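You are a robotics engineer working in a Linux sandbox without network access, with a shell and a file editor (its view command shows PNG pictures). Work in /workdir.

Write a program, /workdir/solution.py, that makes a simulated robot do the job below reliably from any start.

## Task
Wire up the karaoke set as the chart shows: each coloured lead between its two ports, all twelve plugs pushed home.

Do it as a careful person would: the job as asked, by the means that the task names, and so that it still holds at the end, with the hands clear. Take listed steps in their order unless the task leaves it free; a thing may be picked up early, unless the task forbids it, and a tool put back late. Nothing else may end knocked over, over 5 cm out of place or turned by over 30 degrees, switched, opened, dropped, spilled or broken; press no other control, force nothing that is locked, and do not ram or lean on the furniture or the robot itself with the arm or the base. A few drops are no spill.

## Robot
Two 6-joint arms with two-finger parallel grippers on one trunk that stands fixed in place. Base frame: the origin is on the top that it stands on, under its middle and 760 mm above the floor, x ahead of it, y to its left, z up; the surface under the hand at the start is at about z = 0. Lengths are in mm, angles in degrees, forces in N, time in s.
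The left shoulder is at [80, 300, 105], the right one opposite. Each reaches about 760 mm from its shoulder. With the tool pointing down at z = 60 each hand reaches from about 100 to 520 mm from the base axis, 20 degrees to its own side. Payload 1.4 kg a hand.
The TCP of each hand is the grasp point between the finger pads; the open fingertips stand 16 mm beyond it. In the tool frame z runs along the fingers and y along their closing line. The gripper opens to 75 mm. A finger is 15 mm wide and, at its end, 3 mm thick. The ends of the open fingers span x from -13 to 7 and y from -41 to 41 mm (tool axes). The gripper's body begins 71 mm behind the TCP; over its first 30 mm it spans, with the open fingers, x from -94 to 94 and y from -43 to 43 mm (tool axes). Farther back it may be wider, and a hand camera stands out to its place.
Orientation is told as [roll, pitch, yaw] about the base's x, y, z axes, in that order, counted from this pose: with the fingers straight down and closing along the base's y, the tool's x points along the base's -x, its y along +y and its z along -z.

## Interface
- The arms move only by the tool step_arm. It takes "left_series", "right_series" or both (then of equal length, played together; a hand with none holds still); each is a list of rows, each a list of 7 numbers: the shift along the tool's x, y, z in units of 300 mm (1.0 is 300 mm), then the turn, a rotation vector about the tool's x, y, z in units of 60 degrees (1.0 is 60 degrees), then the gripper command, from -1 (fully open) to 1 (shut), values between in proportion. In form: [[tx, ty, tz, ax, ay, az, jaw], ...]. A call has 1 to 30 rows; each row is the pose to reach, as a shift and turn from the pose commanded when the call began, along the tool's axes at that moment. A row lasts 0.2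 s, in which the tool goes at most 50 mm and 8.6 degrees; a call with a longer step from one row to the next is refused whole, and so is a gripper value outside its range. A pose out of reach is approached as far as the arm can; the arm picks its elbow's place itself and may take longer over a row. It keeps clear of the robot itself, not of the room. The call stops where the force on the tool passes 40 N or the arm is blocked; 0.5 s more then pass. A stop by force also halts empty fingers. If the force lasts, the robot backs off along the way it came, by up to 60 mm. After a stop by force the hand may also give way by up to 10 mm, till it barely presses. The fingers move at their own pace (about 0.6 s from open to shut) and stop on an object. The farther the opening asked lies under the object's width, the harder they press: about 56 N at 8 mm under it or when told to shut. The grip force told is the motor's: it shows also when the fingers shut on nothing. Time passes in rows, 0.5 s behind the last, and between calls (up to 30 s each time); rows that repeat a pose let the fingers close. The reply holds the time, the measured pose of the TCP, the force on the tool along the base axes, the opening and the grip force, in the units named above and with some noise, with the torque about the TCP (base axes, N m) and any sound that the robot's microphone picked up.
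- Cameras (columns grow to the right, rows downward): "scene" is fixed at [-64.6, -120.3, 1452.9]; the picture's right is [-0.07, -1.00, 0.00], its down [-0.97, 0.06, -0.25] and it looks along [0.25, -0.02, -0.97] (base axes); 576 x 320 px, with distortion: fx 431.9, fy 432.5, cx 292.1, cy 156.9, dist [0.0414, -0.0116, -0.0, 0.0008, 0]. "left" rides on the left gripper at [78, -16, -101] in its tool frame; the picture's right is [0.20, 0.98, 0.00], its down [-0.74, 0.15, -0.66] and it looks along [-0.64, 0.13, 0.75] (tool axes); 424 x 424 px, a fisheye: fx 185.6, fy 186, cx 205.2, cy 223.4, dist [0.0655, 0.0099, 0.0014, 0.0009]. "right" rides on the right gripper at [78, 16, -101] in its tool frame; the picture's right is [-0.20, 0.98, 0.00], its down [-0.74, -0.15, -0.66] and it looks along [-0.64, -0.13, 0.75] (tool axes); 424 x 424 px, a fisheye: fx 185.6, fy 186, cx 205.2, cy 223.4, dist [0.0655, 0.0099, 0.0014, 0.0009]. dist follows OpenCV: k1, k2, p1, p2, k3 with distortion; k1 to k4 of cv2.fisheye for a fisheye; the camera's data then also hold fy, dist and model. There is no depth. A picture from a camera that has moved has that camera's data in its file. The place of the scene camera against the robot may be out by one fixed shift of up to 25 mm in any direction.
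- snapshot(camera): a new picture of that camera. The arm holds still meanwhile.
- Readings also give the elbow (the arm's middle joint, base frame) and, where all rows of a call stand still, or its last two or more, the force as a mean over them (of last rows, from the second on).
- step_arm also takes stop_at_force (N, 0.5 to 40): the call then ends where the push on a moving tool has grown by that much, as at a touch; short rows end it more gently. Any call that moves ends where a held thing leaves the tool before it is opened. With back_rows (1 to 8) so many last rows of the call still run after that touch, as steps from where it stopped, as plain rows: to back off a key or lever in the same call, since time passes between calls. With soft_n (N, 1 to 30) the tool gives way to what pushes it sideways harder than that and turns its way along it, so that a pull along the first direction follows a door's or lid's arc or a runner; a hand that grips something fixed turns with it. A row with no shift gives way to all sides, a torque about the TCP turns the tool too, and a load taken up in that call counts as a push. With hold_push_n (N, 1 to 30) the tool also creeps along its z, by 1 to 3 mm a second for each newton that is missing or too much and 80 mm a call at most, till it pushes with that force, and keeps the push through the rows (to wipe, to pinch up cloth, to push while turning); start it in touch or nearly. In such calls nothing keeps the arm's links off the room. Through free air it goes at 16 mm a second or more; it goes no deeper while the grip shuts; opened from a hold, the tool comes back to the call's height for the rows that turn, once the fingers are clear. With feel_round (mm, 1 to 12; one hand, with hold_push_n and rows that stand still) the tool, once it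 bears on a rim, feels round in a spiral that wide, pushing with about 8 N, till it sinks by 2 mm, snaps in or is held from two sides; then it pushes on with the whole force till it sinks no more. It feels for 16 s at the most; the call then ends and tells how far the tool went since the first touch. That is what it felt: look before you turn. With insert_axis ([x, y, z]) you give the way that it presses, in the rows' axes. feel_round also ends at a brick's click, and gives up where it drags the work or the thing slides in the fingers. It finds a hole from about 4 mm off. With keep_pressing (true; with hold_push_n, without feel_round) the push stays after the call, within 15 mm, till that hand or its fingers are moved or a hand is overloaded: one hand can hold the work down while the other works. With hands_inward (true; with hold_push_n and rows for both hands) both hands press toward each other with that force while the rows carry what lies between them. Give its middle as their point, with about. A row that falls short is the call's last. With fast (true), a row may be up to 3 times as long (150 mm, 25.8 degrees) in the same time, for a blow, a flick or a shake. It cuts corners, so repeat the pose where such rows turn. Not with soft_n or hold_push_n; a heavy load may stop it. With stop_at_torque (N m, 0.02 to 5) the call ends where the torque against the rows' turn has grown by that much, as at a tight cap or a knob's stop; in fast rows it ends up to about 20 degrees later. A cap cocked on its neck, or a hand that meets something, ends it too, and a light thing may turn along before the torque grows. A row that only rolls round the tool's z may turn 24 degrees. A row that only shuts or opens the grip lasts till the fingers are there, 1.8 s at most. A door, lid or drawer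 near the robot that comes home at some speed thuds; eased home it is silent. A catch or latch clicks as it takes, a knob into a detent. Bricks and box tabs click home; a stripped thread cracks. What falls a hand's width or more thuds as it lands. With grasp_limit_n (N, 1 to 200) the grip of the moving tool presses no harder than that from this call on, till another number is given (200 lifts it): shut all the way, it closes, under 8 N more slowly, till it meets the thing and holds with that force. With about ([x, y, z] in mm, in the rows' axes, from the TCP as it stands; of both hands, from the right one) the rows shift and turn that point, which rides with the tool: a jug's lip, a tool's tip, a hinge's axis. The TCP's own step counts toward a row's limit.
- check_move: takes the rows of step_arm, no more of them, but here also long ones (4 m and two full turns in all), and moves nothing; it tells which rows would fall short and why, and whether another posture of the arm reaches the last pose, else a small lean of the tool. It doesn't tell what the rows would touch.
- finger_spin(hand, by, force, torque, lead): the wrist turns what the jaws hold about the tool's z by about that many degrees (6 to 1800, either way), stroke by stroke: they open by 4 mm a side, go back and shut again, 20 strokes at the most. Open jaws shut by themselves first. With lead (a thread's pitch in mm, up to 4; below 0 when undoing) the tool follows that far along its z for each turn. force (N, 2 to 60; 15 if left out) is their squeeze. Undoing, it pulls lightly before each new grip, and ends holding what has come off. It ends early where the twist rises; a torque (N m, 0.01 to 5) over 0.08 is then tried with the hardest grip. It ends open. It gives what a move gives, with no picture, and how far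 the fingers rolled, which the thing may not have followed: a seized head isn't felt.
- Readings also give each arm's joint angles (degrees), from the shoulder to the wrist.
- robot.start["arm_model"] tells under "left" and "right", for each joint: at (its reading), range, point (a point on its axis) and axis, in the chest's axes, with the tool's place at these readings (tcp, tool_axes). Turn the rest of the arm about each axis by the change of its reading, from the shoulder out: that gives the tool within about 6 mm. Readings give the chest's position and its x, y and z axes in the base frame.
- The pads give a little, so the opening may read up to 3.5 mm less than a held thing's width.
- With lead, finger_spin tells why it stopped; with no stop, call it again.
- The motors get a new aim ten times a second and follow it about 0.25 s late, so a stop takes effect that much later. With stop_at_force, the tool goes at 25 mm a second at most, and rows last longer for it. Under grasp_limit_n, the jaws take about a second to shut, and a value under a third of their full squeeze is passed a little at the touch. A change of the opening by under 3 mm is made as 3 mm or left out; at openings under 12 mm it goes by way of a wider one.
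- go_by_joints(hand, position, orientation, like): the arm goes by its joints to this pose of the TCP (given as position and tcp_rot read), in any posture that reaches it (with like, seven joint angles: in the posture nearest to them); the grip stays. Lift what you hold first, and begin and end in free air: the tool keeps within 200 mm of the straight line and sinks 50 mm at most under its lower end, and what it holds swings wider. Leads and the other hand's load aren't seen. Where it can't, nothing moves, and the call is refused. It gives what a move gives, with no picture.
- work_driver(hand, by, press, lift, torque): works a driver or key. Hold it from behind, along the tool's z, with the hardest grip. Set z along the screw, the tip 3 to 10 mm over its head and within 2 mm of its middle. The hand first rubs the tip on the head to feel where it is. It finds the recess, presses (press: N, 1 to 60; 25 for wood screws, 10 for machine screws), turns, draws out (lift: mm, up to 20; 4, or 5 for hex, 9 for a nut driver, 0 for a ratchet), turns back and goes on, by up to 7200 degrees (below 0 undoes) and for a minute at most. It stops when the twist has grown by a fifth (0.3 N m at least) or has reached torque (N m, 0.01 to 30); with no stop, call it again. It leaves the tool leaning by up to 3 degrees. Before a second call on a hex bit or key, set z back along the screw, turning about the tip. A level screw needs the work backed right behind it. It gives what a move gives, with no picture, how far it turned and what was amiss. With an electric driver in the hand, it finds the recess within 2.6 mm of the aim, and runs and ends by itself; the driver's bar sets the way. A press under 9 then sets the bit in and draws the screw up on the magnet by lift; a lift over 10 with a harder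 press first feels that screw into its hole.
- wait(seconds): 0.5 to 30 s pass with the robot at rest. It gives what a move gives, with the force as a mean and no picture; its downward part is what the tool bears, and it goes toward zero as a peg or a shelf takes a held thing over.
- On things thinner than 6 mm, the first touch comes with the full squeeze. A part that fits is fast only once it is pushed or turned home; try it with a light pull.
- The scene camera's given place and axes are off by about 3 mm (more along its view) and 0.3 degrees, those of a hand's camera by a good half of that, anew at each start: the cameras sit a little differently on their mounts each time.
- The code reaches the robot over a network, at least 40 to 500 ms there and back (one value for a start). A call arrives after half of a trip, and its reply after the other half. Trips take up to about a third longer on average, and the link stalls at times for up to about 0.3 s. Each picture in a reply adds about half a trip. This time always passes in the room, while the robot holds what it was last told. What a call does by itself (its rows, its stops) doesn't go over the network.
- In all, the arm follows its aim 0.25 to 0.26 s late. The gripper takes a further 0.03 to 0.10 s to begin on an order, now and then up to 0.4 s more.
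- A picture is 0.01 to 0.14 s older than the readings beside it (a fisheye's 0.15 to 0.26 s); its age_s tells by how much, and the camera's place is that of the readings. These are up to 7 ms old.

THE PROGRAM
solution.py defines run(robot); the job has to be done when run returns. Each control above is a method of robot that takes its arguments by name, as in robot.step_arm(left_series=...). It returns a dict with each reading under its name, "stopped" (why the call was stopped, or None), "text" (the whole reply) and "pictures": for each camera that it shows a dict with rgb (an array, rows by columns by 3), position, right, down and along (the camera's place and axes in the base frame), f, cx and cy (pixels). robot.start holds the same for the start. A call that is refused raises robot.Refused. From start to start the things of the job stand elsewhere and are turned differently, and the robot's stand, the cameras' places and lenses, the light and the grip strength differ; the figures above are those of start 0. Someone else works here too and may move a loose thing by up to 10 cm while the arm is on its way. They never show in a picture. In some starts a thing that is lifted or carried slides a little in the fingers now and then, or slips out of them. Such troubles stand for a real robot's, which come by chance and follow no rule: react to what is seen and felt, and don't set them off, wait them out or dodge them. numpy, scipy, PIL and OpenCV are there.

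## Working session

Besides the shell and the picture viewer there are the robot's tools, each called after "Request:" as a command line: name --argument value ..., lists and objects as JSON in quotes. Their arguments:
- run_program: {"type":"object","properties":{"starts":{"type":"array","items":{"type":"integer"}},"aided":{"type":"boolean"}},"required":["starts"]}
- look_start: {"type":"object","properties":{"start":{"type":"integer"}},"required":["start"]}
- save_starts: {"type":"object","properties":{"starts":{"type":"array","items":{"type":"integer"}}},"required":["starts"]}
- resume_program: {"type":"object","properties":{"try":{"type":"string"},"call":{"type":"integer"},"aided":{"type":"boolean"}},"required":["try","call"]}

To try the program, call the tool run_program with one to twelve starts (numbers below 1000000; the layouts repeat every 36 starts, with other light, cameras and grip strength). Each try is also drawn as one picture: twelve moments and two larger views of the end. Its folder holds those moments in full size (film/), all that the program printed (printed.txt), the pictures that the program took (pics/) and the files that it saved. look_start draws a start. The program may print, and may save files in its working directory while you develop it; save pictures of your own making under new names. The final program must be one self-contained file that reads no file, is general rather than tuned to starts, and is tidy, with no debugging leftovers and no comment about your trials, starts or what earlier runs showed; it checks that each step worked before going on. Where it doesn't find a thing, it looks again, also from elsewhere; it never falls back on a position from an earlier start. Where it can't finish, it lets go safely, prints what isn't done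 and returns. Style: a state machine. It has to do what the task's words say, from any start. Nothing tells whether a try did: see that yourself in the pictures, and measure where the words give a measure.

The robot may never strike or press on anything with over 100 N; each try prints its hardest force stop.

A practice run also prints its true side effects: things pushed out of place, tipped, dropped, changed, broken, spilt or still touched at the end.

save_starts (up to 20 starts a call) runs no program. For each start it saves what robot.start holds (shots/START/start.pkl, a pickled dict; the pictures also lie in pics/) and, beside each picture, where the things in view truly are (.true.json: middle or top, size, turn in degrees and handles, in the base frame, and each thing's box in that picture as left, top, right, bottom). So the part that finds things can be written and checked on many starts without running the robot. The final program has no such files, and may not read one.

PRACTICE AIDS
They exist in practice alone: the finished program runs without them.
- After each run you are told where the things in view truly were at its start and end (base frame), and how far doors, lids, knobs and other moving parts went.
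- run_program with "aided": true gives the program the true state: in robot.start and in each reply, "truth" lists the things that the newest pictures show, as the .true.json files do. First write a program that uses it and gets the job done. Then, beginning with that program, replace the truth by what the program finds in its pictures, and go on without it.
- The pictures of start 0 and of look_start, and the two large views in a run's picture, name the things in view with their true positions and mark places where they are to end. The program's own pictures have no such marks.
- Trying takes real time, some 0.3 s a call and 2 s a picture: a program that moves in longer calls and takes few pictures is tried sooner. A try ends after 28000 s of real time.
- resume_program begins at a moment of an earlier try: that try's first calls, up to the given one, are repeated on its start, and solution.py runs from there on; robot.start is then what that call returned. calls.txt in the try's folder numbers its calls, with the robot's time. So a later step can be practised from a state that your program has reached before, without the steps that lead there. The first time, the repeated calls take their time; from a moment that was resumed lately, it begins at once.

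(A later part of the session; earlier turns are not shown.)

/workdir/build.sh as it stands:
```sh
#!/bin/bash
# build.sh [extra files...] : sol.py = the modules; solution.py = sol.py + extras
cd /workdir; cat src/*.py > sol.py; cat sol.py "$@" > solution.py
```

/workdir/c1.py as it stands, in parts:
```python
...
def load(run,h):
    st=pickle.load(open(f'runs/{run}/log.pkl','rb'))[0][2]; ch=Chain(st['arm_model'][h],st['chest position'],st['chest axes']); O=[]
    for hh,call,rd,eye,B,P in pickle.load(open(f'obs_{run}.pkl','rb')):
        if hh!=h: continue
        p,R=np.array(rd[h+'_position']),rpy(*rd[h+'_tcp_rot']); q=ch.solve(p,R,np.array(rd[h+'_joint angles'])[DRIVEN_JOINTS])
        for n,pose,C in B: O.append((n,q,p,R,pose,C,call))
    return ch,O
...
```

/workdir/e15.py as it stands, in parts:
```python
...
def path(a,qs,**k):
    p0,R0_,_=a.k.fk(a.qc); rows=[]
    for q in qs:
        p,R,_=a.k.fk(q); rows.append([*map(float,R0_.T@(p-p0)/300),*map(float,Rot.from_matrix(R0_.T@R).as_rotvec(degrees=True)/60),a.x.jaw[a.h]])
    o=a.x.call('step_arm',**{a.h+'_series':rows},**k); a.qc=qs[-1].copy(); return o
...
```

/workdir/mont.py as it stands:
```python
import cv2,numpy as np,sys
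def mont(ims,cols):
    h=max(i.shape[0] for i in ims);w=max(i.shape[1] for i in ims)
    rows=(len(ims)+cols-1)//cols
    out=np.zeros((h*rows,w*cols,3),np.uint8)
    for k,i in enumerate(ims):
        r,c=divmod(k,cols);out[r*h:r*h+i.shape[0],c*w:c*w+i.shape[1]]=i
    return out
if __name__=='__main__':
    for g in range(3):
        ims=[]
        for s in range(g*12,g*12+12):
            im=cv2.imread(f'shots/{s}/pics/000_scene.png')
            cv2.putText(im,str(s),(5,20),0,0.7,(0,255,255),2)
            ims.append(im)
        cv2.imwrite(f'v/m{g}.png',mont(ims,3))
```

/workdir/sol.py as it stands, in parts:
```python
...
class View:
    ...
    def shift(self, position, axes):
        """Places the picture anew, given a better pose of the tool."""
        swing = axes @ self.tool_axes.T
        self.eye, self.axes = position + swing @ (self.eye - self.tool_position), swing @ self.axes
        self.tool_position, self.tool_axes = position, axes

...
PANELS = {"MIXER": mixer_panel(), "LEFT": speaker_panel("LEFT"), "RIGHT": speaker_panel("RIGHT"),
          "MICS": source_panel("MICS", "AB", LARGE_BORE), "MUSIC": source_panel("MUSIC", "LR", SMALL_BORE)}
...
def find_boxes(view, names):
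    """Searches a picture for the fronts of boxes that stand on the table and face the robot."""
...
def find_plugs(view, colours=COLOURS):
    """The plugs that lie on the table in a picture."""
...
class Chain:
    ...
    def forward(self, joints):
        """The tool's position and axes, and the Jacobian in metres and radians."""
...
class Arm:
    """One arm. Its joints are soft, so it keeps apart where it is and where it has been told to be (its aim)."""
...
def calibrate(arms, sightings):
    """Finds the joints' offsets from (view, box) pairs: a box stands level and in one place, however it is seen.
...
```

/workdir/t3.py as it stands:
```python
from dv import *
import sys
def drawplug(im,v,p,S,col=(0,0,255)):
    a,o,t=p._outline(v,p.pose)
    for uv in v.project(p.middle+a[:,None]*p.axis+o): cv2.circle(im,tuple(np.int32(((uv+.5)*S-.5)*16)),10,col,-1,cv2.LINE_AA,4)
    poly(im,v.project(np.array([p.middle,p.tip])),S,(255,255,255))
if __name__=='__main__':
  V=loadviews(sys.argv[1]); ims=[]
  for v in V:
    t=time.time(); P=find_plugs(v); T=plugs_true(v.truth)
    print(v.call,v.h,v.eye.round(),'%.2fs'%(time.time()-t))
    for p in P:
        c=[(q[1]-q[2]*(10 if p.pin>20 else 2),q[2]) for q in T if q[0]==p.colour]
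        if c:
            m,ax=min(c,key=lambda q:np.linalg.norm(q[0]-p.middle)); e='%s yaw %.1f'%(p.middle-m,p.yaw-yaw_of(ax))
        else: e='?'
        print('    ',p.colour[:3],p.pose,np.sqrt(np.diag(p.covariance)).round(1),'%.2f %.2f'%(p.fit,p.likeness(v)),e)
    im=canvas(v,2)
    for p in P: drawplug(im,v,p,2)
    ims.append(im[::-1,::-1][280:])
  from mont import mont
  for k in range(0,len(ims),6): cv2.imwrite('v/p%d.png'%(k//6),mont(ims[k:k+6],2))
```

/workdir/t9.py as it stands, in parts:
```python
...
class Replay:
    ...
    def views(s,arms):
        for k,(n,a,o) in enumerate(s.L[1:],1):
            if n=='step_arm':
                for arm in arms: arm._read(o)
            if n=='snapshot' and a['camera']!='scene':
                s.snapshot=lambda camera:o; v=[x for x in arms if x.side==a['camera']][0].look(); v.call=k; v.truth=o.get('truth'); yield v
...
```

```bash
cd /workdir && cat src/40_plugs.py src/50_arm.py
```

```text
# ---------------------------------------------------------------- the plugs

BODY_LENGTH, BOOT_LENGTH = 32.0, 10.0
SMALL_PLUGS = ("purple", "red")


class Plug:
    """A plug as one arm sees it. The pose is the middle of its coloured body, then its pitch and yaw."""

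    def __init__(self, colour, pose):
        self.colour, self.label = colour, COLOURS.index(colour) + 1
        self.radius, self.pin = (6.0, 14.0) if colour in SMALL_PLUGS else (7.5, 30.0)
        self.pose = np.array(pose, float)
        self.covariance = np.diag([20.0, 20, 6, 2.5, 10]) ** 2
        self.seen_from = None

    @staticmethod
    def direction(pose):
        return heading(pose[4]) * math.cos(math.radians(pose[3])) + UP * math.sin(math.radians(pose[3]))

    @property
    def middle(self):
        return self.pose[:3]

    @property
    def yaw(self):
        return self.pose[4]

    @property
    def axis(self):
        return self.direction(self.pose)

    @property
    def tip(self):
        return self.middle + self.axis * (BODY_LENGTH / 2 + self.pin)

    def likeness(self, view):
        """How well body, boot and cord match the picture, from 0 to 1."""
        axis = self.axis
        aside = unit(np.cross(axis, self.middle - view.eye))

        def pixels(along, across):
            return view.project(self.middle + np.array(along)[:, None, None] * axis + np.array(across)[:, None] * aside)

        def coloured(along, across):
            return view.sample(view.colour, pixels(along, across)) == self.label

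        body = coloured([-13, -6, 0, 6, 13], self.radius * np.array([-0.6, 0, 0.6])).mean()
        beside = coloured([-10, -3, 3, 10], [-self.radius - 3, self.radius + 3]).mean()
        ahead = coloured([29, 33], [-2, 0, 2]).mean()
        cord = coloured([-29, -33], [-3, -1.5, 0, 1.5, 3]).any(axis=1).mean()
        boot = (view.sample(view.grey, pixels([-20, -22, -24], [0])) < 0.45 * TABLE_TONE.mean()).mean()
        return body * (1 - 0.7 * beside) * (1 - 0.3 * ahead) * (0.6 + 0.25 * cord + 0.15 * boot)

    def track(self, view, reach):
        """Corrects the pose by the body's outline, looking up to reach pixels off. Tells whether that was found."""
        covariance = self.covariance
        if self.seen_from is not None:
            moved = np.linalg.norm(view.eye - self.seen_from)
            covariance = covariance + np.diag([0.3 + 0.02 * moved] * 3 + [0.2 + 0.005 * moved] * 2) ** 2
        stiffness = np.linalg.cholesky(np.linalg.inv(covariance)).T
        pose = self.pose
        for radius in (reach, 3, 2):
            along, offsets, tangents = self._outline(view, pose)

            def outline(at):
                return at[:3] + along[:, None] * self.direction(at) + offsets

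            pixels = view.project(outline(pose))
            normals = unit((view.project(outline(pose) + 0.1 * tangents) - pixels)[:, ::-1] * [1, -1])
            normals *= np.sign(np.sum(normals * (pixels - view.project(pose[:3])), axis=1))[:, None]
            shifts = self._edges(view, pixels, normals, radius)
            found = ~np.isnan(shifts)
            if found.sum() < max(8, 0.4 * len(found)):
                return False

            def misfit(at):
                return (np.sum((view.project(outline(at)) - pixels) * normals, axis=1) + at[5] - shifts)[found] / 0.3

            fit, spread, rest = robust_fit(
                misfit, lambda at: np.append(stiffness @ (at[:5] - self.pose), at[5] / 0.2), np.append(pose, 0))
            pose = fit[:5]
        self.fit = np.sum(np.abs(rest) < 2.5) / len(found)
        if self.fit < 0.5:
            return False
        self.pose, self.covariance, self.seen_from = pose, spread[:5, :5], view.eye
        return True

    def _outline(self, view, pose):
        """Points of the body's silhouette in sight: how far along the axis, how far off it, and the silhouette's way."""
        axis, sight = self.direction(pose), view.eye - pose[:3]
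        aside = unit(np.cross(axis, sight))
        near = np.cross(aside, axis)
        limb = math.acos(min(1.0, self.radius / (sight @ near)))
        angles = np.radians(np.arange(-172.5, 180, 15))
        points = []
        for end in (-BODY_LENGTH / 2, BODY_LENGTH / 2):
            faces_eye = (sight @ axis - end) * end > 0
            points += [(end, angle, False) for angle in angles if (abs(angle) > limb) == faces_eye]
        count = int(10 * (sight @ near) / np.linalg.norm(sight))
        points += [(at, angle, True) for at in np.linspace(-16, 16, count + 2)[1:-1] for angle in (-limb, limb)]
        along, angle, straight = (np.array(column)[:, None] for column in zip(*points))
        offsets = self.radius * (np.cos(angle) * near + np.sin(angle) * aside)
        tangents = np.where(straight, axis, np.cross(axis, unit(offsets)))
        places = pose[:3] + along * axis + offsets
        distances = np.linalg.norm(places - view.eye, axis=1)
        behind_hand = (view.sample(view.hidden, view.project(places)[None])[0] > 0) & (
            np.abs(distances - np.linalg.norm(view.tool_position - view.eye) + 3) > 12)
        boot = pose[:3] - (BODY_LENGTH / 2 + np.linspace(0, BOOT_LENGTH, 6))[:, None] * axis - view.eye
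        behind_boot = np.linalg.norm(np.cross(unit(places - view.eye)[:, None], boot), axis=2).min(axis=1) < 4.5
        keep = ~(behind_hand | behind_boot)
        return along[keep, 0], offsets[keep], tangents[keep]

    def _edges(self, view, pixels, normals, radius):
        """How far along each normal the plug's colour ends, or nan."""
        shifts = np.full(len(pixels), np.nan)
        if not len(pixels):
            return shifts
        steps = np.arange(-radius - 2, radius + 2.1, 0.25)
        places = pixels[:, None] + steps[:, None] * normals[:, None]
        inside = view.sample(view.colour, places) == self.label
        change = np.gradient(view.sample(view.rgb, places), axis=1)
        sharpness = np.linalg.norm(change - 0.7 * change.mean(axis=2, keepdims=True), axis=2)
        for index, (flags, profile) in enumerate(zip(inside, sharpness)):
            ends = [at for at in range(7, len(steps) - 8) if flags[at - 5:at + 1].all() and not flags[at + 1:at + 6].any()]
            if ends:
                end = min(ends, key=lambda at: abs(steps[at]))
                best = end - 6 + int(np.argmax(profile[end - 6:end + 7]))
                if abs(best - end) < 6:
                    shifts[index] = steps[best] + 0.25 * peak_offset(*profile[best - 1:best + 2])
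        return shifts


def find_plugs(view, colours=COLOURS):
    """The plugs that lie on the table in a picture."""
    plugs = []
    for colour in colours:
        model = Plug(colour, np.zeros(5))
        mask = np.uint8((view.colour == model.label) & (view.hidden == 0))
        inset = cv2.distanceTransform(cv2.morphologyEx(mask, cv2.MORPH_CLOSE, disc(1)), cv2.DIST_L2, 5)
        rows, columns = np.nonzero(inset > 1.5)
        rays = view.ray(np.column_stack([columns, rows]))
        ranges = (model.radius - view.eye[2]) / np.minimum(rays[:, 2], -1e-3)
        thick = (ranges < 420) & ((inset[rows, columns] - 0.3) * ranges / view.focal[0] > 0.6 * model.radius)
        cores = np.zeros_like(mask)
        cores[rows[thick], columns[thick]] = 1
        count, pieces = cv2.connectedComponents(cv2.dilate(cores, disc(1)))
        for piece in range(1, count):
            chosen = thick & (pieces[rows, columns] == piece)
            middle = view.eye + np.mean(rays[chosen] * ranges[chosen, None], axis=0)
            trials = [Plug(colour, [*(middle + shift * heading(yaw)), 0, yaw])
                      for yaw in range(-170, 181, 10) for shift in (0, -5, 5)]
            plug = max(trials, key=lambda trial: trial.likeness(view))
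            if plug.likeness(view) > 0.4 and plug.track(view, 4) and plug.likeness(view) > 0.55:
                if all(np.linalg.norm(plug.middle - other.middle) > 12 for other in plugs):
                    plugs.append(plug)
    return plugs


# ---------------------------------------------------------------- the arms

DRIVEN_JOINTS = [0, 1, 3, 4, 5, 6]
JOINT_STIFFNESS = np.array([80.0, 80, 80, 10, 10, 10])  # N m per radian
DEAD_BAND = np.array([0.15, 0.33, -0.32, 0.55, 0.27, 0.2])  # degrees that friction lets each joint trail
WIGGLE = [4 * DEAD_BAND * (-1) ** row * (1 - row / 12) for row in range(12)] + [0 * DEAD_BAND] * 3
FULL_OPENING = 75.0
MOST_ROWS = 30


class Trouble(Exception):
    """A step did not work out."""


class Chain:
    """An arm's kinematics in the base frame. The offsets are what its joints truly stand beyond their readings."""

    def __init__(self, model, chest_position, chest_axes):
        def pick(name):
            return np.array(model[name], float)[DRIVEN_JOINTS]

        chest_axes = np.array(chest_axes, float)
        self.rest, self.limits, self.offsets = pick("at"), pick("range"), np.zeros(6)
        self.pivots, self.hinges = pick("point") @ chest_axes + chest_position, unit(pick("axis") @ chest_axes)
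        self.position = np.array(model["tcp"]) @ chest_axes + chest_position
        self.axes = Rotation.from_matrix((np.array(model["tool_axes"]) @ chest_axes).T).as_matrix()

    def forward(self, joints):
        """The tool's position and axes, and the Jacobian in metres and radians."""
        rotation, shift, hinges, pivots = np.eye(3), np.zeros(3), [], []
        for hinge, pivot, angle in zip(self.hinges, self.pivots, np.radians(joints + self.offsets - self.rest)):
            hinges.append(rotation @ hinge)
            pivots.append(rotation @ pivot + shift)
            rotation = rotation @ cv2.Rodrigues(hinge * angle)[0]
            shift = pivots[-1] - rotation @ pivot
        position = rotation @ self.position + shift
        return position, rotation @ self.axes, np.hstack([np.cross(hinges, position - pivots) / 1000, hinges]).T

    def solve(self, position, axes, joints):
        """The joint angles for a pose that lie nearest to the given ones, or None."""
        for _ in range(30):
            reached, turned, jacobian = self.forward(joints)
            miss = np.concatenate([(position - reached) / 1000, np.radians(turn_of(axes @ turned.T))])
            if np.linalg.norm(miss) < 1e-5:
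                return joints
            step = np.degrees(np.linalg.lstsq(jacobian, miss, rcond=1e-4)[0])
            joints = joints + step * min(1.0, 25 / np.abs(step).max())
        return None

    def give(self, joints, force, point):
        """How far the aim has to lie beyond the joints for the tool to exert a force at a point."""
        position, _, jacobian = self.forward(joints)
        return np.degrees(jacobian.T @ np.concatenate([force, np.cross(point - position, force) / 1000]) / JOINT_STIFFNESS)


class Arm:
    """One arm. Its joints are soft, so it keeps apart where it is and where it has been told to be (its aim)."""

    def __init__(self, robot, side):
        self.robot, self.side, self.jaw = robot, side, -1.0
        self.outward = 1 if side == "left" else -1
        self.as_read = Chain(robot.start["arm_model"][side], robot.start["chest position"], robot.start["chest axes"])
        self.chain = copy.copy(self.as_read)
        self._read(robot.start)
        self.aim, self.sag = self.joints, np.zeros(6)

    @property
    def position(self):
        return self.chain.forward(self.joints)[0]

    @property
    def axes(self):
        return self.chain.forward(self.joints)[1]

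    def _read(self, reply):
        side = self.side
        position = np.array(reply[side + "_position"], float)
        axes = Rotation.from_euler("xyz", reply[side + "_tcp_rot"], degrees=True).as_matrix() @ TOOL_DOWN
        self.joints = self.as_read.solve(position, axes, np.array(reply[side + "_joint angles"])[DRIVEN_JOINTS])
        self.opening = reply[side + "_width"]
        self.force = np.array(reply.get(side + "_mean force", reply[side + "_wrist_force"]), float)
        self.heard = str(reply.get("heard", ""))

    def _series(self, aims):
        position, axes, _ = self.as_read.forward(self.aim)
        return {self.side + "_series": [
            [*map(float, (there - position) @ axes / 300), *map(float, turn_of(axes.T @ turned) / 60), self.jaw]
            for there, turned, _ in map(self.as_read.forward, aims)]}

    def follow(self, aims, **options):
        """Plays joint aims, one a row."""
        for first in range(0, len(aims), MOST_ROWS):
            part = aims[first:first + MOST_ROWS]
            reply = self.robot.step_arm(**self._series(part), **options)
            self._read(reply)
            self.aim = part[-1]
            if reply["stopped"] or "out of reach" in reply["text"]:
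                self.aim, self.sag = self.joints, np.zeros(6)
                raise Trouble(f"the {self.side} arm was stopped: {reply['stopped'] or 'out of reach'}")

    def _line(self, start, end, pace):
        """Joint aims along a straight line of the tool, pace mm apart."""
        (here, axes, _), (there, turned, _) = self.chain.forward(start), self.chain.forward(end)
        swing = turn_of(turned @ axes.T)
        count = max(1, math.ceil(np.linalg.norm(there - here) / pace), math.ceil(np.linalg.norm(swing) / 7))
        aims = [start]
        for share in np.arange(1, count + 1) / count:
            aims.append(self._solve(here + share * (there - here), turn(share * swing) @ axes, aims[-1]))
        return aims[1:]

    def _solve(self, position, axes, near):
        joints = self.chain.solve(position, axes, near)
        if joints is None or np.any(joints < self.chain.limits[:, 0] + 1) or np.any(joints > self.chain.limits[:, 1] - 1):
            raise Trouble(f"the {self.side} arm cannot reach {np.round(position)}")
        return joints

    def move(self, *poses, pace=35, exact=False):
        """Goes through poses in free air. To end exactly, a dying wiggle frees the joints from their friction."""
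        aims, joints = [self.aim], self.joints
        for position, axes in poses:
            joints = self._solve(position, axes, joints)
            aims += self._line(aims[-1], joints + self.sag, pace)
        self.follow(aims[1:] + [aims[-1] + wiggle for wiggle in (WIGGLE if exact else WIGGLE[-2:])])
        if exact:
            self.sag = self.aim - self.joints

    def press(self, position, axes, force, point, wiggle=1.0):
        """Makes for a nearby pose and, once there, exerts a force at a point."""
        joints = self._solve(position, axes, self.joints)
        aim = joints + self.sag + self.chain.give(joints, force, point)
        self.follow(self._line(self.aim, aim, 8) + [aim + wiggle * offset for offset in WIGGLE])

    def relax(self):
        self.press(self.position, self.axes, np.zeros(3), self.position, wiggle=0.5)

    def grip(self, opening):
        self.jaw = float(np.clip(1 - 2 * opening / FULL_OPENING, -1, 1))
        self.follow([self.aim])

    def look(self):
        picture = self.robot.snapshot(camera=self.side)["pictures"][self.side]
        view = View(picture, *self.as_read.forward(self.joints)[:2], self.opening)
        view.shift(self.position, self.axes)
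        view.arm, view.joints = self, self.joints
        return view


def calibrate(arms, sightings):
    """Finds the joints' offsets from (view, box) pairs: a box stands level and in one place, however it is seen.

    Returns the boxes by name."""
    firsts = {box.name: box.pose[[0, 1, 5]] for _, box in sightings}
    weights = [np.linalg.inv(np.linalg.cholesky(2 * box.covariance + np.diag([0.8] * 3 + [0.3, 0.5, 0.3]) ** 2))
               for _, box in sightings]

    def places(x):
        return dict(zip(firsts, x[6 * len(arms):].reshape(-1, 3)))

    def misfit(x):
        for arm, offsets in zip(arms, x[:6 * len(arms)].reshape(-1, 6)):
            arm.chain.offsets = offsets
        errors = []
        for (view, box), weight in zip(sightings, weights):
            position, axes, _ = view.arm.chain.forward(view.joints)
            back, (*place, yaw) = view.tool_axes @ axes.T, places(x)[box.name]
            origin = view.tool_position + back @ ([*place, PORT_HEIGHT] - position)
            angles = Rotation.from_matrix(back @ turn([0, 0, yaw])).as_euler("xyz", degrees=True)
            errors.append(weight @ (box.pose - [*origin, *angles]))
        return np.concatenate(errors)

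    start = np.concatenate([arm.chain.offsets for arm in arms] + list(firsts.values()))
    spread = np.tile([1.0, 1, 1, 2.5, 2.5, 2.5], len(arms))
    fit, _, rest = robust_fit(misfit, lambda x: x[:len(spread)] / spread, start)
    return {name: Box(name, [x, y, PORT_HEIGHT, 0, 0, yaw]) for name, (x, y, yaw) in places(fit).items()}
```

```bash
cd /workdir && cat xd2.py; cat devlog.py; cat e23.py; cat m18.py
```

```text
def tplug(r,arm,name,near=None):
    v=arm.look(); c=[t for t in r.truth if t['name']==name+' plug']
    t=min(c,key=lambda t:np.linalg.norm(np.array(t['centre'])-(arm.position if near is None else near)))
    return v,np.array(t['centre']),heading(t['yaw']+90)*np.sin(np.radians(t['tilt']))-UP*np.cos(np.radians(t['tilt'])),t['size'][2]
def xpick(r,arm,name,at,yaw,tilt,D=33):
    R=tool_axes(tilt,yaw); L=56 if name in('red','purple') else 72; d=heading(yaw)
    g=np.array([*at,20.])+d*(L/2-(L-42)-D); arm.grip(30)
    arm.move((g+70*UP,R)); arm.move((g+12*UP,R),exact=True)
    for k in range(8):
        arm.move((arm.position*[0,0,1]+(g*[1,1,0])-3*(k+1)*UP*(k>2)-3*UP,R))
        if arm.force[2]>4: break
    print('down',arm.position,arm.force)
    arm.grip(0); arm.move((arm.position+50*UP,R),exact=True); print('held',arm.opening)
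def xinsert(r,arm,name,box,lab,tilt,down=0,fmax=20,dF=1.,off=(0,0,0)):
    pin=14 if name in ("red","purple") else 30
    # tip in the tool frame from the true plug axis; TCP sits 33 behind the body's front
    n=box.inward; R=tool_axes(tilt,yaw_of(n)); tip=R.T@(n*(32+pin)+(-11.0 if pin<20 else -10.0)*UP)
    arm.move((box.port(lab)-25*n-R@tip+10*UP,R),exact=True); box.track(arm.look(),16); box.track(arm.look(),6)
    n=unit(box.inward*[1,1,0]); R=tool_axes(tilt,yaw_of(n)); s=np.cross(UP,n)
    return xpush(r,arm,box,lab,tip+np.array(off),R,pin,down,fmax,dF)
def xpush(r,arm,box,lab,tip,R,pin,down=0,fmax=20,dF=1.,servo=(8,4,3)):
    n=unit(box.inward*[1,1,0]); s=np.cross(UP,n)
    def see(tag):
        box.covariance=box.covariance+np.diag([9,2,2,0,0,.3]); ok=box.track(arm.look(),8); e=box.port(lab)-arm.position-arm.axes@tip
        print(tag,'gap %.1f side %.1f up %.1f'%(e@n,e@s,e[2]),'box',box.pose[:3]-b0,'%.1f'%box.pose[5],'f',arm.force,'rot',turn_of(arm.axes@R.T),arm.heard,'' if ok else 'LOST'); return e@n
    b0=box.pose[:3].copy()
    for g in servo:
        arm.move((box.port(lab)-g*n-R@tip,R),exact=True); gap=see('servo')
    F=1.; t0=arm.position+arm.axes@tip; b0=box.pose[:3].copy()
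    for k in range(40):
        t=arm.position+arm.axes@tip
        base=box.port(lab)-n*gap if gap>-2 else t
        arm.press(base+2*n-R@tip,R,F*n-UP*down*(gap<-3)*min(1,F/6),t)
        g=see('F%.1f'%F); t1=arm.position+arm.axes@tip
        if 'snap' in arm.heard or F>fmax or (t1-t0)@n>pin+22: break
        if (t1-t)@n<1.5: F+=dF
        gap=g
    arm.relax(); arm.relax(); see('relaxed')
def xleave(arm):
    arm.grip(30); p=arm.position; arm.move((p-arm.axes[:,2]*35,arm.axes),(p-arm.axes[:,2]*35+[-30,0,50],arm.axes))
class Ins:
    def __init__(s,arm,box,lab,tip,R):
        s.arm,s.box,s.lab,s.tip,s.R=arm,box,lab,tip,R; s.n=unit(box.inward*[1,1,0]); s.s=np.cross(UP,s.n); s.b0=box.pose[:3].copy()
    def t(s): return s.arm.position+s.arm.axes@s.tip
    def see(s,tag):
        arm,box=s.arm,s.box
        box.covariance=box.covariance+np.diag([25,4,4,0,0,.5]); ok=box.track(arm.look(),16); e=box.port(s.lab)-s.t()
        print(tag,'gap %.1f side %.1f up %.1f'%(e@s.n,e@s.s,e[2]),'box',box.pose[:3]-s.b0,'%.1f'%box.pose[5],'f',arm.force,'rot',turn_of(arm.axes@s.R.T),arm.heard,'' if ok else 'LOST'); s.gap=e@s.n; return s.gap
    def enter(s,gaps=(8,4,3,-3,-7)):
        for g in gaps:
            if g<0: s.arm.press(s.box.port(s.lab)-g*s.n-s.R@s.tip,s.R,np.zeros(3),s.t())
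            else: s.arm.move((s.box.port(s.lab)-g*s.n-s.R@s.tip,s.R),exact=True)
            s.see('to %d'%g)
    def push(s,F,R=None,wiggle=1.,tag=''):
        R=s.R if R is None else R; t=s.t()
        s.arm.press(t-R@s.tip,R,F*s.n,t,wiggle); return s.see('F%.1f'%F+tag)
def enter2(s):
    arm=s.arm; P=lambda g,a=0,b=0: s.box.port(s.lab)-g*s.n+a*s.s+b*UP-s.R@s.tip
    for g in (8,4,3,1.5):
        arm.move((P(g),s.R),exact=True); s.see('to %d'%g)
    arm.press(P(0),s.R,0.*s.n,s.t()); s.see('touch')
    for k,(a,b) in enumerate([(0,0),(0,0),(0,0),(1.2,0),(0,1.2),(-1.2,0),(0,-1.2),(2,1),(0,2.4),(-2,1),(-2,-1),(0,-2.4),(2,-1)]):
        arm.press(P(s.gap,a,b),s.R,min(1+k,3.5)*s.n,s.t()); g=s.see('search %.1f %.1f'%(a,b))
        if g<-4.5: return True
    raise Trouble('no hole')
Ins.enter=enter2
def jab(s,F0,F1,hold=1,back=None):
    arm=s.arm; t=s.t(); q=arm._solve(t-s.R@s.tip,s.R,arm.joints); A=lambda F: q+arm.sag+arm.chain.give(q,F*s.n,t)
    arm.follow([A(F0)]*3+[A(F1)]*hold+[A(F0 if back is None else back)]*4,fast=True)
    return s.see('jab %.0f %.0f'%(F0,F1))
def regrip(s,down=10,fwd=0):
    arm=s.arm; arm.relax(); t=s.t(); arm.grip(24); arm.move((arm.position-down*UP+fwd*s.n,s.R),exact=True); arm.grip(0); s.tip=arm.axes.T@(t-arm.position); arm.relax(); s.see('regrip w%.1f'%arm.opening)
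def push2(s,F,N,back=4):
    t=s.t(); s.arm.press(t-s.R@s.tip,s.R,F*s.n-N*UP,t-back*s.n); return s.see('F%.1f N%.1f'%(F,N))
def fork(s,L,gap=6):
    """rear: rear face of the body; contact: tool pose at which the front edge touches it"""
    arm=s.arm; arm.relax(); s.rear=s.t()-L*s.n; s.d0=(s.box.port(s.lab)-s.rear)@s.n; arm.grip(24)
    s.hit=lambda d: s.box.port(s.lab)-(s.d0+15-d)*s.n-3*UP
    arm.move((arm.position-15*s.n,s.R),(s.hit(-18),s.R),exact=True); s.box.track(arm.look(),6); arm.grip(gap); arm.look()
def feel(s,F=3):
    arm=s.arm; arm.move((s.hit(-3),s.R)); arm.press(s.hit(0),s.R,F*s.n,s.hit(0)+15*s.n+3*UP,wiggle=.5)
    s.box.covariance=s.box.covariance+np.diag([25,4,4,0,0,.5]); ok=s.box.track(arm.look(),16)
    print('   feel',arm.position-s.hit(0),'box',s.box.pose[:3]-s.b0,'%.1f'%s.box.pose[5],arm.force,arm.heard,ok,arm.opening)
def tap(s,run,over,hold=1):
    arm=s.arm; arm.move((s.hit(-run),s.R)); A=lambda d: arm._solve(s.hit(d),s.R,arm.joints)+arm.sag
    arm.follow([A(over)]*hold+[A(-12)]*4,fast=True); h=arm.heard
    s.box.covariance=s.box.covariance+np.diag([25,4,4,0,0,.5]); ok=s.box.track(arm.look(),16)
    print('tap',run,over,'box',s.box.pose[:3]-s.b0,'%.1f'%s.box.pose[5],h,ok); return h
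import pickle
np.set_printoptions(precision=1,suppress=True,linewidth=200)
class Logged:
    def __init__(s,robot,model=None):
        s.r=robot; s.start=dict(robot.start); s.Refused=robot.Refused; s.log=[('start',{},robot.start)]; s.truth=robot.start.get('truth')
        if 'arm_model' not in s.start: s.start['arm_model']=model
    def __getattr__(s,n):
        def f(**k):
            o=getattr(s.r,n)(**k); s.log.append((n,k,o))
            if o.get('truth') is not None and n=='snapshot': s.truth=o['truth']
            return o
        return f
    def save(s): pickle.dump(s.log,open('log.pkl','wb'))
def run(robot):
    r=Logged(robot); arms=[Arm(r,'left'),Arm(r,'right')]; S=[]; V=[]
    try:
        for a in arms: a.move((np.array([290,300*a.outward,200]),tool_axes(44,0)))
        for a in arms:
            for y in (300,130,-20,470):
                if y==470 and not any(b.pose[1]*a.outward>380 for v,b in S): continue
                for x,z,t in ((290,200,44),(280,140,18)):
                    if y<0 and t<30: continue
                    a.move((np.array([x,y*a.outward,z]),tool_axes(t,0))); v=a.look(); V.append(v); S+=[(v,b) for b in find_boxes(v,list(PANELS))]
            a.move((np.array([290,300*a.outward,200]),tool_axes(44,0)))
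        B=calibrate(arms,S); print(len(S),arms[0].chain.offsets,arms[1].chain.offsets)
        print(' '.join('%s(%.0f,%.0f,%.1f)x%d'%(n,*b.pose[[0,1,5]],sum(c.name==n for v,c in S)) for n,b in sorted(B.items(),key=lambda k:-k[1].pose[1])))
    finally: r.save()
MODEL={'left': {'at': [0.51, 4.09, 0.0, 99.86, 76.52, 89.67, 0.41], 'range': [[-148.0, 173.0], [-88.0, 118.0], [0.0, 0.0], [2.0, 175.0], [-88.0, 88.0], [2.0, 178.0], [-118.0, 118.0]], 'point': [[60.0, 300.0, -40.9], [80.0, 299.8, 0.0], [80.0, 299.8, 0.0], [98.8, 299.6, 263.4], [351.1, 297.4, 262.5], [390.0, 297.1, 188.2], [350.2, 297.2, 153.2]], 'axis': [[0.0, 0.0, -1.0], [0.0089, 1.0, 0.0], [0.0, 0.0, 0.0], [0.0089, 1.0, 0.0], [0.0089, 1.0, 0.0], [0.9999, -0.0089, -0.0081], [0.0081, 0.0056, 1.0]], 'slides': [False, False, False, False, False, False, False], 'tcp': [305.1, 296.6, 22.6], 'tool_axes': [[-1.0, 0.0017, 0.0081], [0.0017, 1.0, -0.0056], [-0.0081, -0.0056, -1.0]]}, 'right': {'at': [0.42, 25.88, 0.0, 73.62, 81.85, 89.78, 0.35], 'range': [[-148.0, 173.0], [-88.0, 118.0], [0.0, 0.0], [2.0, 175.0], [-88.0, 88.0], [2.0, 178.0], [-118.0, 118.0]], 'point': [[60.0, -300.0, -40.9], [80.0, -299.8, 0.0], [80.0, -299.8, 0.0], [195.2, -299.0, 237.6], [446.8, -297.1, 256.3], [484.5, -296.9, 181.4], [444.2, -297.0, 147.0]], 'axis': [[0.0, 0.0, 1.0], [-0.0074, 1.0, 0.0], [0.0, 0.0, 0.0], [-0.0074, 1.0, 0.0], [-0.0074, 1.0, 0.0], [-0.9997, -0.0074, 0.0236], [-0.0236, 0.0037, -0.9997]], 'slides': [False, False, False, False, False, False, False], 'tcp': [397.1, -296.6, 17.1], 'tool_axes': [[-0.9997, -0.0012, 0.0236], [-0.0012, 1.0, 0.0037], [-0.0236, 0.0037, -0.9997]]}}
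```

```bash
cd /workdir && cat dv.py t9.py c1.py; ls runs; cat e22.py
```

```text
import pickle, numpy as np, cv2, time
from sol import *
from xlib import rpy
np.set_printoptions(precision=2,suppress=True,linewidth=200)
def loadviews(run,first=None):
    L=pickle.load(open(f'runs/{run}/log.pkl','rb')); out=[]; last=None
    for k,(n,a,o) in enumerate(L):
        if 'left_position' in o: last=o
        for h,p in o.get('pictures',{}).items():
            if h=='scene': continue
            v=View(p,np.array(last[h+'_position']),rpy(*last[h+'_tcp_rot']),last[h+'_width'])
            v.h=h; v.call=k; v.read=last; v.truth=o.get('truth'); v.raw=p['rgb']; out.append(v)
    return out
def canvas(v,S=3): return cv2.resize(np.uint8(255*np.clip(v.rgb[...,::-1]/230,0,1)**.8),None,fx=S,fy=S,interpolation=cv2.INTER_CUBIC)
def poly(im,uv,S,col=(0,0,255),closed=False): cv2.polylines(im,[np.int32(((np.asarray(uv)+.5)*S-.5)*16)],closed,col,1,cv2.LINE_AA,4)
def drawbox(im,v,b,S,col=(0,0,255)):
    p=b.panel; t=np.linspace(0,1,12)[:,None]; c=np.array([(-p.half_width,p.foot),(p.half_width,p.foot),(p.half_width,p.top),(-p.half_width,p.top)])
    poly(im,v.project(b.place(np.vstack([c[i]*(1-t)+c[(i+1)%4]*t for i in range(4)]))),S,col)
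    t=np.linspace(0,6.283,24)
    for a in p.ports.values(): poly(im,v.project(b.place(np.c_[a+9*np.cos(t),9*np.sin(t)])),S,col)
B18={'LEFT':(438.4,182.8,-.6),'MICS':(423.4,28.6,0),'MIXER':(358.5,-201.3,-.3),'MUSIC':(455.1,-426,-.5),'RIGHT':(461.3,-582.1,-10.1)}
def box18(n): x,y,a=B18[n]; return Box(n,[x,y,30,0,0,a])
def plugs_true(T):
    return [(t['name'].split()[0],np.array(t['centre']),heading(t['yaw']+90)*np.sin(np.radians(t['tilt']))-UP*np.cos(np.radians(t['tilt'])),t['size']) for t in T or [] if 'plug' in t['name']]
from t3 import *
import json,glob,re
def truth0(s):
    P=set()
    for f in glob.glob(f'shots/{s%36}/pics/*.true.json'):
        for q in plugs_true(list(json.load(open(f)).values())[1]): P.add((q[0],*(q[1]-q[2]*(2 if q[0] in SMALL_PLUGS else 10)),yaw_of(q[2])))
    return P
class Replay:
    def __init__(s,run): s.L=pickle.load(open(f'runs/{run}/log.pkl','rb')); s.start=s.L[0][2]
    def views(s,arms):
        for k,(n,a,o) in enumerate(s.L[1:],1):
            if n=='step_arm':
                for arm in arms: arm._read(o)
            if n=='snapshot' and a['camera']!='scene':
                s.snapshot=lambda camera:o; v=[x for x in arms if x.side==a['camera']][0].look(); v.call=k; v.truth=o.get('truth'); yield v
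if __name__=='__main__':
  for run in sys.argv[1:]:
    r=Replay(run); arms=[Arm(r,'left'),Arm(r,'right')]; V=list(r.views(arms)); S=[(v,b) for v in V for b in find_boxes(v,list(PANELS))]
    B=calibrate(arms,S); T=truth0(int(run.split('start')[1])); E=[]
    print(run,' '.join('%d:%s'%(v.call,b.name) for v,b in S))
    for v in V:
        v.shift(*v.arm.chain.forward(v.joints)[:2])
        for p in find_plugs(v):
            c=[np.array(t[1:]) for t in T if t[0]==p.colour]
            if c:
                e=p.pose[[0,1,2,4]]-min(c,key=lambda t:np.linalg.norm(t[:3]-p.middle))
                if np.linalg.norm(e[:3])>25: print('  false',v.call,p.colour,p.pose,p.fit)
                else: E.append([*e,p.pose[3],p.fit,v.arm.outward,p.middle[1]])
    E=np.array(E)
    for o in (1,-1): print('  ',o,(E[:,6]==o).sum(),'mean',E[E[:,6]==o,:6].mean(0),'sd',E[E[:,6]==o,:6].std(0),'minfit',E[:,5].min().round(2))
from dv import *
import sys
from scipy.optimize import least_squares
def load(run,h):
    st=pickle.load(open(f'runs/{run}/log.pkl','rb'))[0][2]; ch=Chain(st['arm_model'][h],st['chest position'],st['chest axes']); O=[]
    for hh,call,rd,eye,B,P in pickle.load(open(f'obs_{run}.pkl','rb')):
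        if hh!=h: continue
        p,R=np.array(rd[h+'_position']),rpy(*rd[h+'_tcp_rot']); q=ch.solve(p,R,np.array(rd[h+'_joint angles'])[DRIVEN_JOINTS])
        for n,pose,C in B: O.append((n,q,p,R,pose,C,call))
    return ch,O
def corr(ch,q,x,mode):
    d=np.zeros(6); 
    if 'j' in mode: d=d+x[:6]
    p,R,J=ch.forward(q+d)
    if 't' in mode: p=p+R@x[6:9]; R=R@turn(x[9:12])
    if 'g' in mode:
        g=J.T@np.r_[0,0,-1,np.cross(-0.1*R[:,2],[0,0,-1])]; p,R2,_=ch.forward(q+d+x[12:18]*g*np.array([0,3,3,10,10,10])); 
        if 't' in mode: p=p+R2@x[6:9]; R2=R2@turn(x[9:12])
        R=R2
    return p,R
for run in ('005_start9','005_start18','005_start25'):
  for h in ('left','right'):
    ch,O=load(run,h); names=sorted({o[0] for o in O})
    for mode in ('','j','t','jt','jtg'):
        def res(x,raw=False):
            r=[]
            for n,q,p,R,pose,C,call in O:
                p1,R1=corr(ch,q,x,mode); D=R1@R.T; b=x[18+3*names.index(n):][:3]
                pos=p+D.T@(np.array([b[0],b[1],30])-p1); ang=Rotation.from_matrix(D.T@turn([0,0,b[2]])).as_euler('xyz',degrees=True)
                e=pose-np.r_[pos,ang]; r.append(e if raw else np.linalg.solve(np.linalg.cholesky(2*C+np.diag([.7,.7,.7,.2,.2,.2])**2),e))
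            return np.array(r) if raw else np.r_[np.concatenate(r),x[:6]/3,x[6:9]/5,x[9:12]/3,x[12:18]/2]
        x0=np.r_[np.zeros(18),np.concatenate([[o[4][[0,1,5]] for o in O if o[0]==n][0] for n in names])]
        s=least_squares(res,x0,loss='soft_l1',f_scale=2); e=res(s.x,True)
        print(run,h,len(O),mode.ljust(3),'cost %.0f'%s.cost,'med|e|',np.median(abs(e),0),s.x[:6] if 'j' in mode else '',s.x[6:12] if 't' in mode else '',s.x[12:18] if 'g' in mode else '')
        if mode in('j','jt'): print('          ',' '.join('%s%s'%(n,s.x[18+3*i:][:3].round(1)) for i,n in enumerate(names)))
002_start1
004_start0
005_start18
005_start25
005_start9
006_start18
007_start18
008_start18
009_start18
010_start18
011_start18
012_start18
013_start18
014_start18
015_start18
016_start18
017_start18
018_start18
019_start18
020_start18
021_start18
022_start18
023_start18
024_start18
025_start18
026_start18
027_start18
028_start18
029_start1
029_start3
029_start7
030_start1
030_start10
030_start16
030_start22
030_start26
030_start27
030_start29
030_start3
030_start30
030_start7
import re
def run(robot):
    r=Logged(robot,MODEL); arm=Arm(r,'right'); L=Arm(r,'left')
    L.move(([260,420,280],tool_axes(40,30))); arm.move(([330,-297,130],tool_axes(30,0)))
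    ys=(200,100,0,-100,-150,-200,-230,-260,-300,-340,-370,-400,-450,-500,-600,-700)
    print('           ',' '.join('%4d'%y for y in ys))
    for tilt,z,yaw in [(45,20,0),(45,40,0),(45,90,0),(38,20,0),(38,40,0),(38,27,0),(30,20,0),(15,20,0),(0,20,0),(30,130,0),(45,20,30),(45,20,-30),(45,20,60),(0,20,60),(0,20,-60),(-15,20,0)]:
        out=[]
        for y in ys:
            xs=np.arange(400,100,-10); R=tool_axes(tilt,yaw)
            o=robot.check_move(right_series=arm._rows([(np.array([x,y,z]),R) for x in xs]))
            t=o.get('right hand would fall short')
            if t is None: out.append('  ok')
            else:
                m=re.match(r'rows? ([\d, and]+)',t); k=int(re.findall(r'\d+',t)[0])
                out.append('%4d'%(xs[k-1]+10) if k>1 else '   X')
                if (tilt,z,yaw,y) in((45,20,0,-300),(45,20,0,200),(45,20,0,-100),(0,20,0,-300)): print(t[:300])
        print('%3d %3d %3d'%(tilt,z,yaw),' '.join(out))
```

View /workdir/start0/pics/000_scene.png

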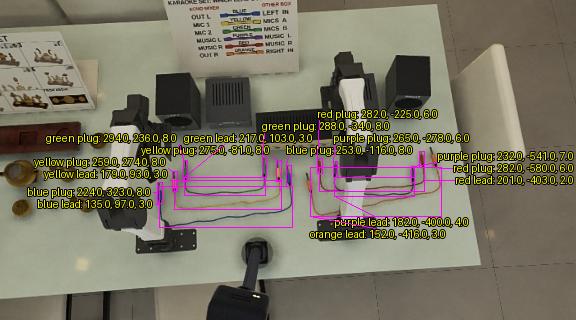

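View /workdir/v/o0.png

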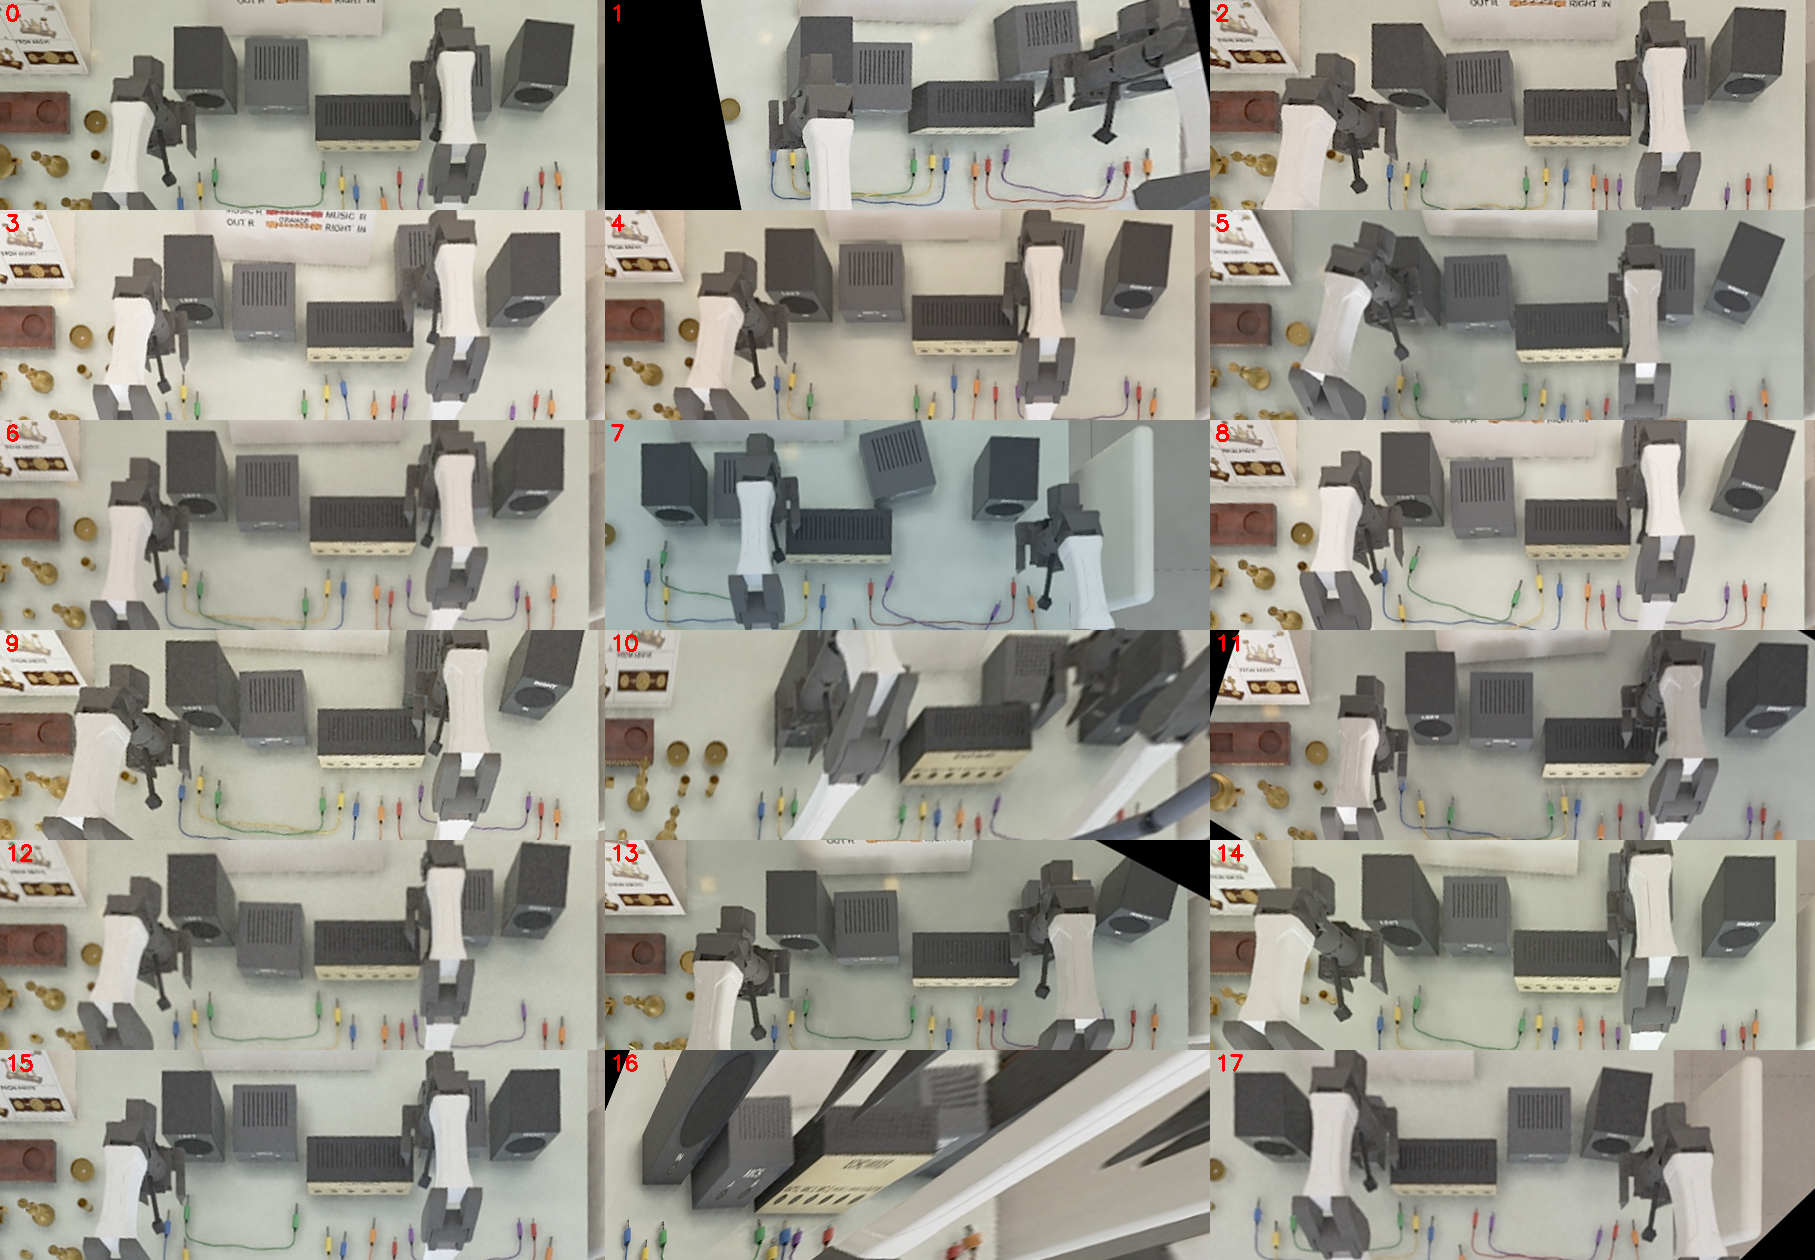

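```bash
cd /workdir && cat t7.py | head -30; cat e5.py | head -40; cat t3.py
```

```text
import cv2,json,numpy as np
from mont import mont
def ortho(f,z=70,S=.42):
    c=json.load(open(f+'.json')); im=cv2.imread(f+'.png')
    y,x=np.meshgrid(np.arange(720,-720,-1/S),np.arange(680,180,-1/S))
    P=np.dstack([x,y,0*x+z])-c['position']; R=np.array([c['right'],c['down'],c['along']]); q=P@R.T; u=q[...,:2]/q[...,2:]; r2=(u**2).sum(-1,keepdims=True)
    u=u*(1+c['dist'][0]*r2+c['dist'][1]*r2**2)*[c['f'],c['fy']]+[c['cx'],c['cy']]
    return np.uint8(255*(cv2.remap(im,np.float32(u),None,cv2.INTER_CUBIC)/255.)**.6)
if __name__=='__main__':
  for k in (0,1):
    ims=[]
    for s in range(18*k,18*k+18):
        im=ortho(f'shots/{s}/pics/000_scene'); cv2.putText(im,str(s),(5,20),0,.7,(0,0,255),2); ims.append(im)
    cv2.imwrite(f'v/o{k}.png',mont(ims,3))
def port(q,a,z=25.):
    t=math.radians(q[2]); return np.array([q[0]+a*math.sin(t),q[1]-a*math.cos(t),z]),np.array([math.cos(t),math.sin(t),0])
def tru(x,h,name):
    o=x.snap(h); p,R=x.pose(h)
    c=[t for t in o['truth'] if t['name']==name]
    if not c: print('no truth'); return None
    t=min(c,key=lambda t:np.linalg.norm(np.array(t['centre'])-p)); print('   true',t['centre'],t['yaw']+90,t['tilt'],t['foot_top_z']); return t
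def show(tag,o,h): print(tag,o[h+'_position'],o[h+'_tcp_rot'],'F',o[h+'_wrist_force'],o[h+'_moment'],o[h+'_width'],o['stopped'],o['clock'])
def run(robot):
    x=X(robot); x.jaw={'left':1.,'right':1.}
    try:
        h,name='right','blue plug'; P,n=port((358.5,-201.3,-.3),-100,25.5)
        for k in range(3):
            t=tru(x,h,name); e=P-n*(36+6)-np.array(t['centre'])
            show('servo',x.shift(h,e,hold=2),h)
        tru(x,h,name)
        p,R=x.pose(h); ax=[float(v) for v in R.T@n]
        o=x.call('step_arm',right_series=[[0]*6+[1.]]*5,hold_push_n=10,feel_round=4,insert_axis=ax); show('feel',o,h); print(o['text'][:900]); tru(x,h,name)
        for f in (10,15,20,25):
            p,R=x.pose(h); ax=[float(v) for v in R.T@n]
            o=x.call('step_arm',right_series=[[0]*6+[1.]]*10,hold_push_n=f,insert_axis=ax); show('push%d'%f,o,h); print([l for l in o['text'].split('\n') if not l.startswith(('left_','right_','chest'))]); tru(x,h,name)
        x.snap('scene')
    finally: x.save()
from dv import *
import sys
def drawplug(im,v,p,S,col=(0,0,255)):
    a,o,t=p._outline(v,p.pose)
    for uv in v.project(p.middle+a[:,None]*p.axis+o): cv2.circle(im,tuple(np.int32(((uv+.5)*S-.5)*16)),10,col,-1,cv2.LINE_AA,4)
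    poly(im,v.project(np.array([p.middle,p.tip])),S,(255,255,255))
if __name__=='__main__':
  V=loadviews(sys.argv[1]); ims=[]
  for v in V:
    t=time.time(); P=find_plugs(v); T=plugs_true(v.truth)
    print(v.call,v.h,v.eye.round(),'%.2fs'%(time.time()-t))
    for p in P:
        c=[(q[1]-q[2]*(10 if p.pin>20 else 2),q[2]) for q in T if q[0]==p.colour]
        if c:
            m,ax=min(c,key=lambda q:np.linalg.norm(q[0]-p.middle)); e='%s yaw %.1f'%(p.middle-m,p.yaw-yaw_of(ax))
        else: e='?'
        print('    ',p.colour[:3],p.pose,np.sqrt(np.diag(p.covariance)).round(1),'%.2f %.2f'%(p.fit,p.likeness(v)),e)
    im=canvas(v,2)
    for p in P: drawplug(im,v,p,2)
    ims.append(im[::-1,::-1][280:])
  from mont import mont
  for k in range(0,len(ims),6): cv2.imwrite('v/p%d.png'%(k//6),mont(ims[k:k+6],2))
```

```bash
cd /workdir && ./build.sh && cat > c2.py <<'EOF'
from t9 import *
import os
def obs(run):
    f=f'runs/{run}/obs2.pkl'
    if os.path.exists(f): return pickle.load(open(f,'rb'))
    r=Replay(run); arms=[Arm(r,'left'),Arm(r,'right')]; V=list(r.views(arms)); S=[(v,b) for v in V for b in find_boxes(v,list(PANELS))]
    OB=[(v.arm.side,v.joints,b.name,b.pose,b.covariance,v.tool_position,v.tool_axes) for v,b in S]
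    calibrate(arms,S); OP=[]
    for v in V:
        v.shift(*v.arm.chain.forward(v.joints)[:2])
        for p in find_plugs(v):
            OP.append((v.arm.side,v.joints,p.colour,p.pose,p.covariance,v.tool_position,v.tool_axes,v.eye,p.fit,v.call))
    out=({a.side:a.as_read for a in arms},OB,OP); pickle.dump(out,open(f,'wb')); return out
RUNS=['030_start%d'%s for s in (1,3,7,10,16,22,26,27,29,30)]+['005_start%d'%s for s in (9,18,25)]
if __name__=='__main__':
    for run in RUNS[int(sys.argv[1])::2]: o=obs(run); print(run,len(o[1]),len(o[2]))
EOF
sed -i "s/if n=='step_arm':/if n in('step_arm','go_by_joints','wait'):/" t9.py
(OMP_NUM_THREADS=1 python3 c2.py 0 & OMP_NUM_THREADS=1 python3 c2.py 1; wait)
```

```text
030_start3 18 46
030_start10 24 51
030_start22 17 49
030_start27 22 56
030_start30 23 45
005_start18 46 114
030_start1 22 57
030_start7 22 46
030_start16 23 43
030_start26 16 41
030_start29 23 38
005_start9 43 145
005_start25 47 121
```

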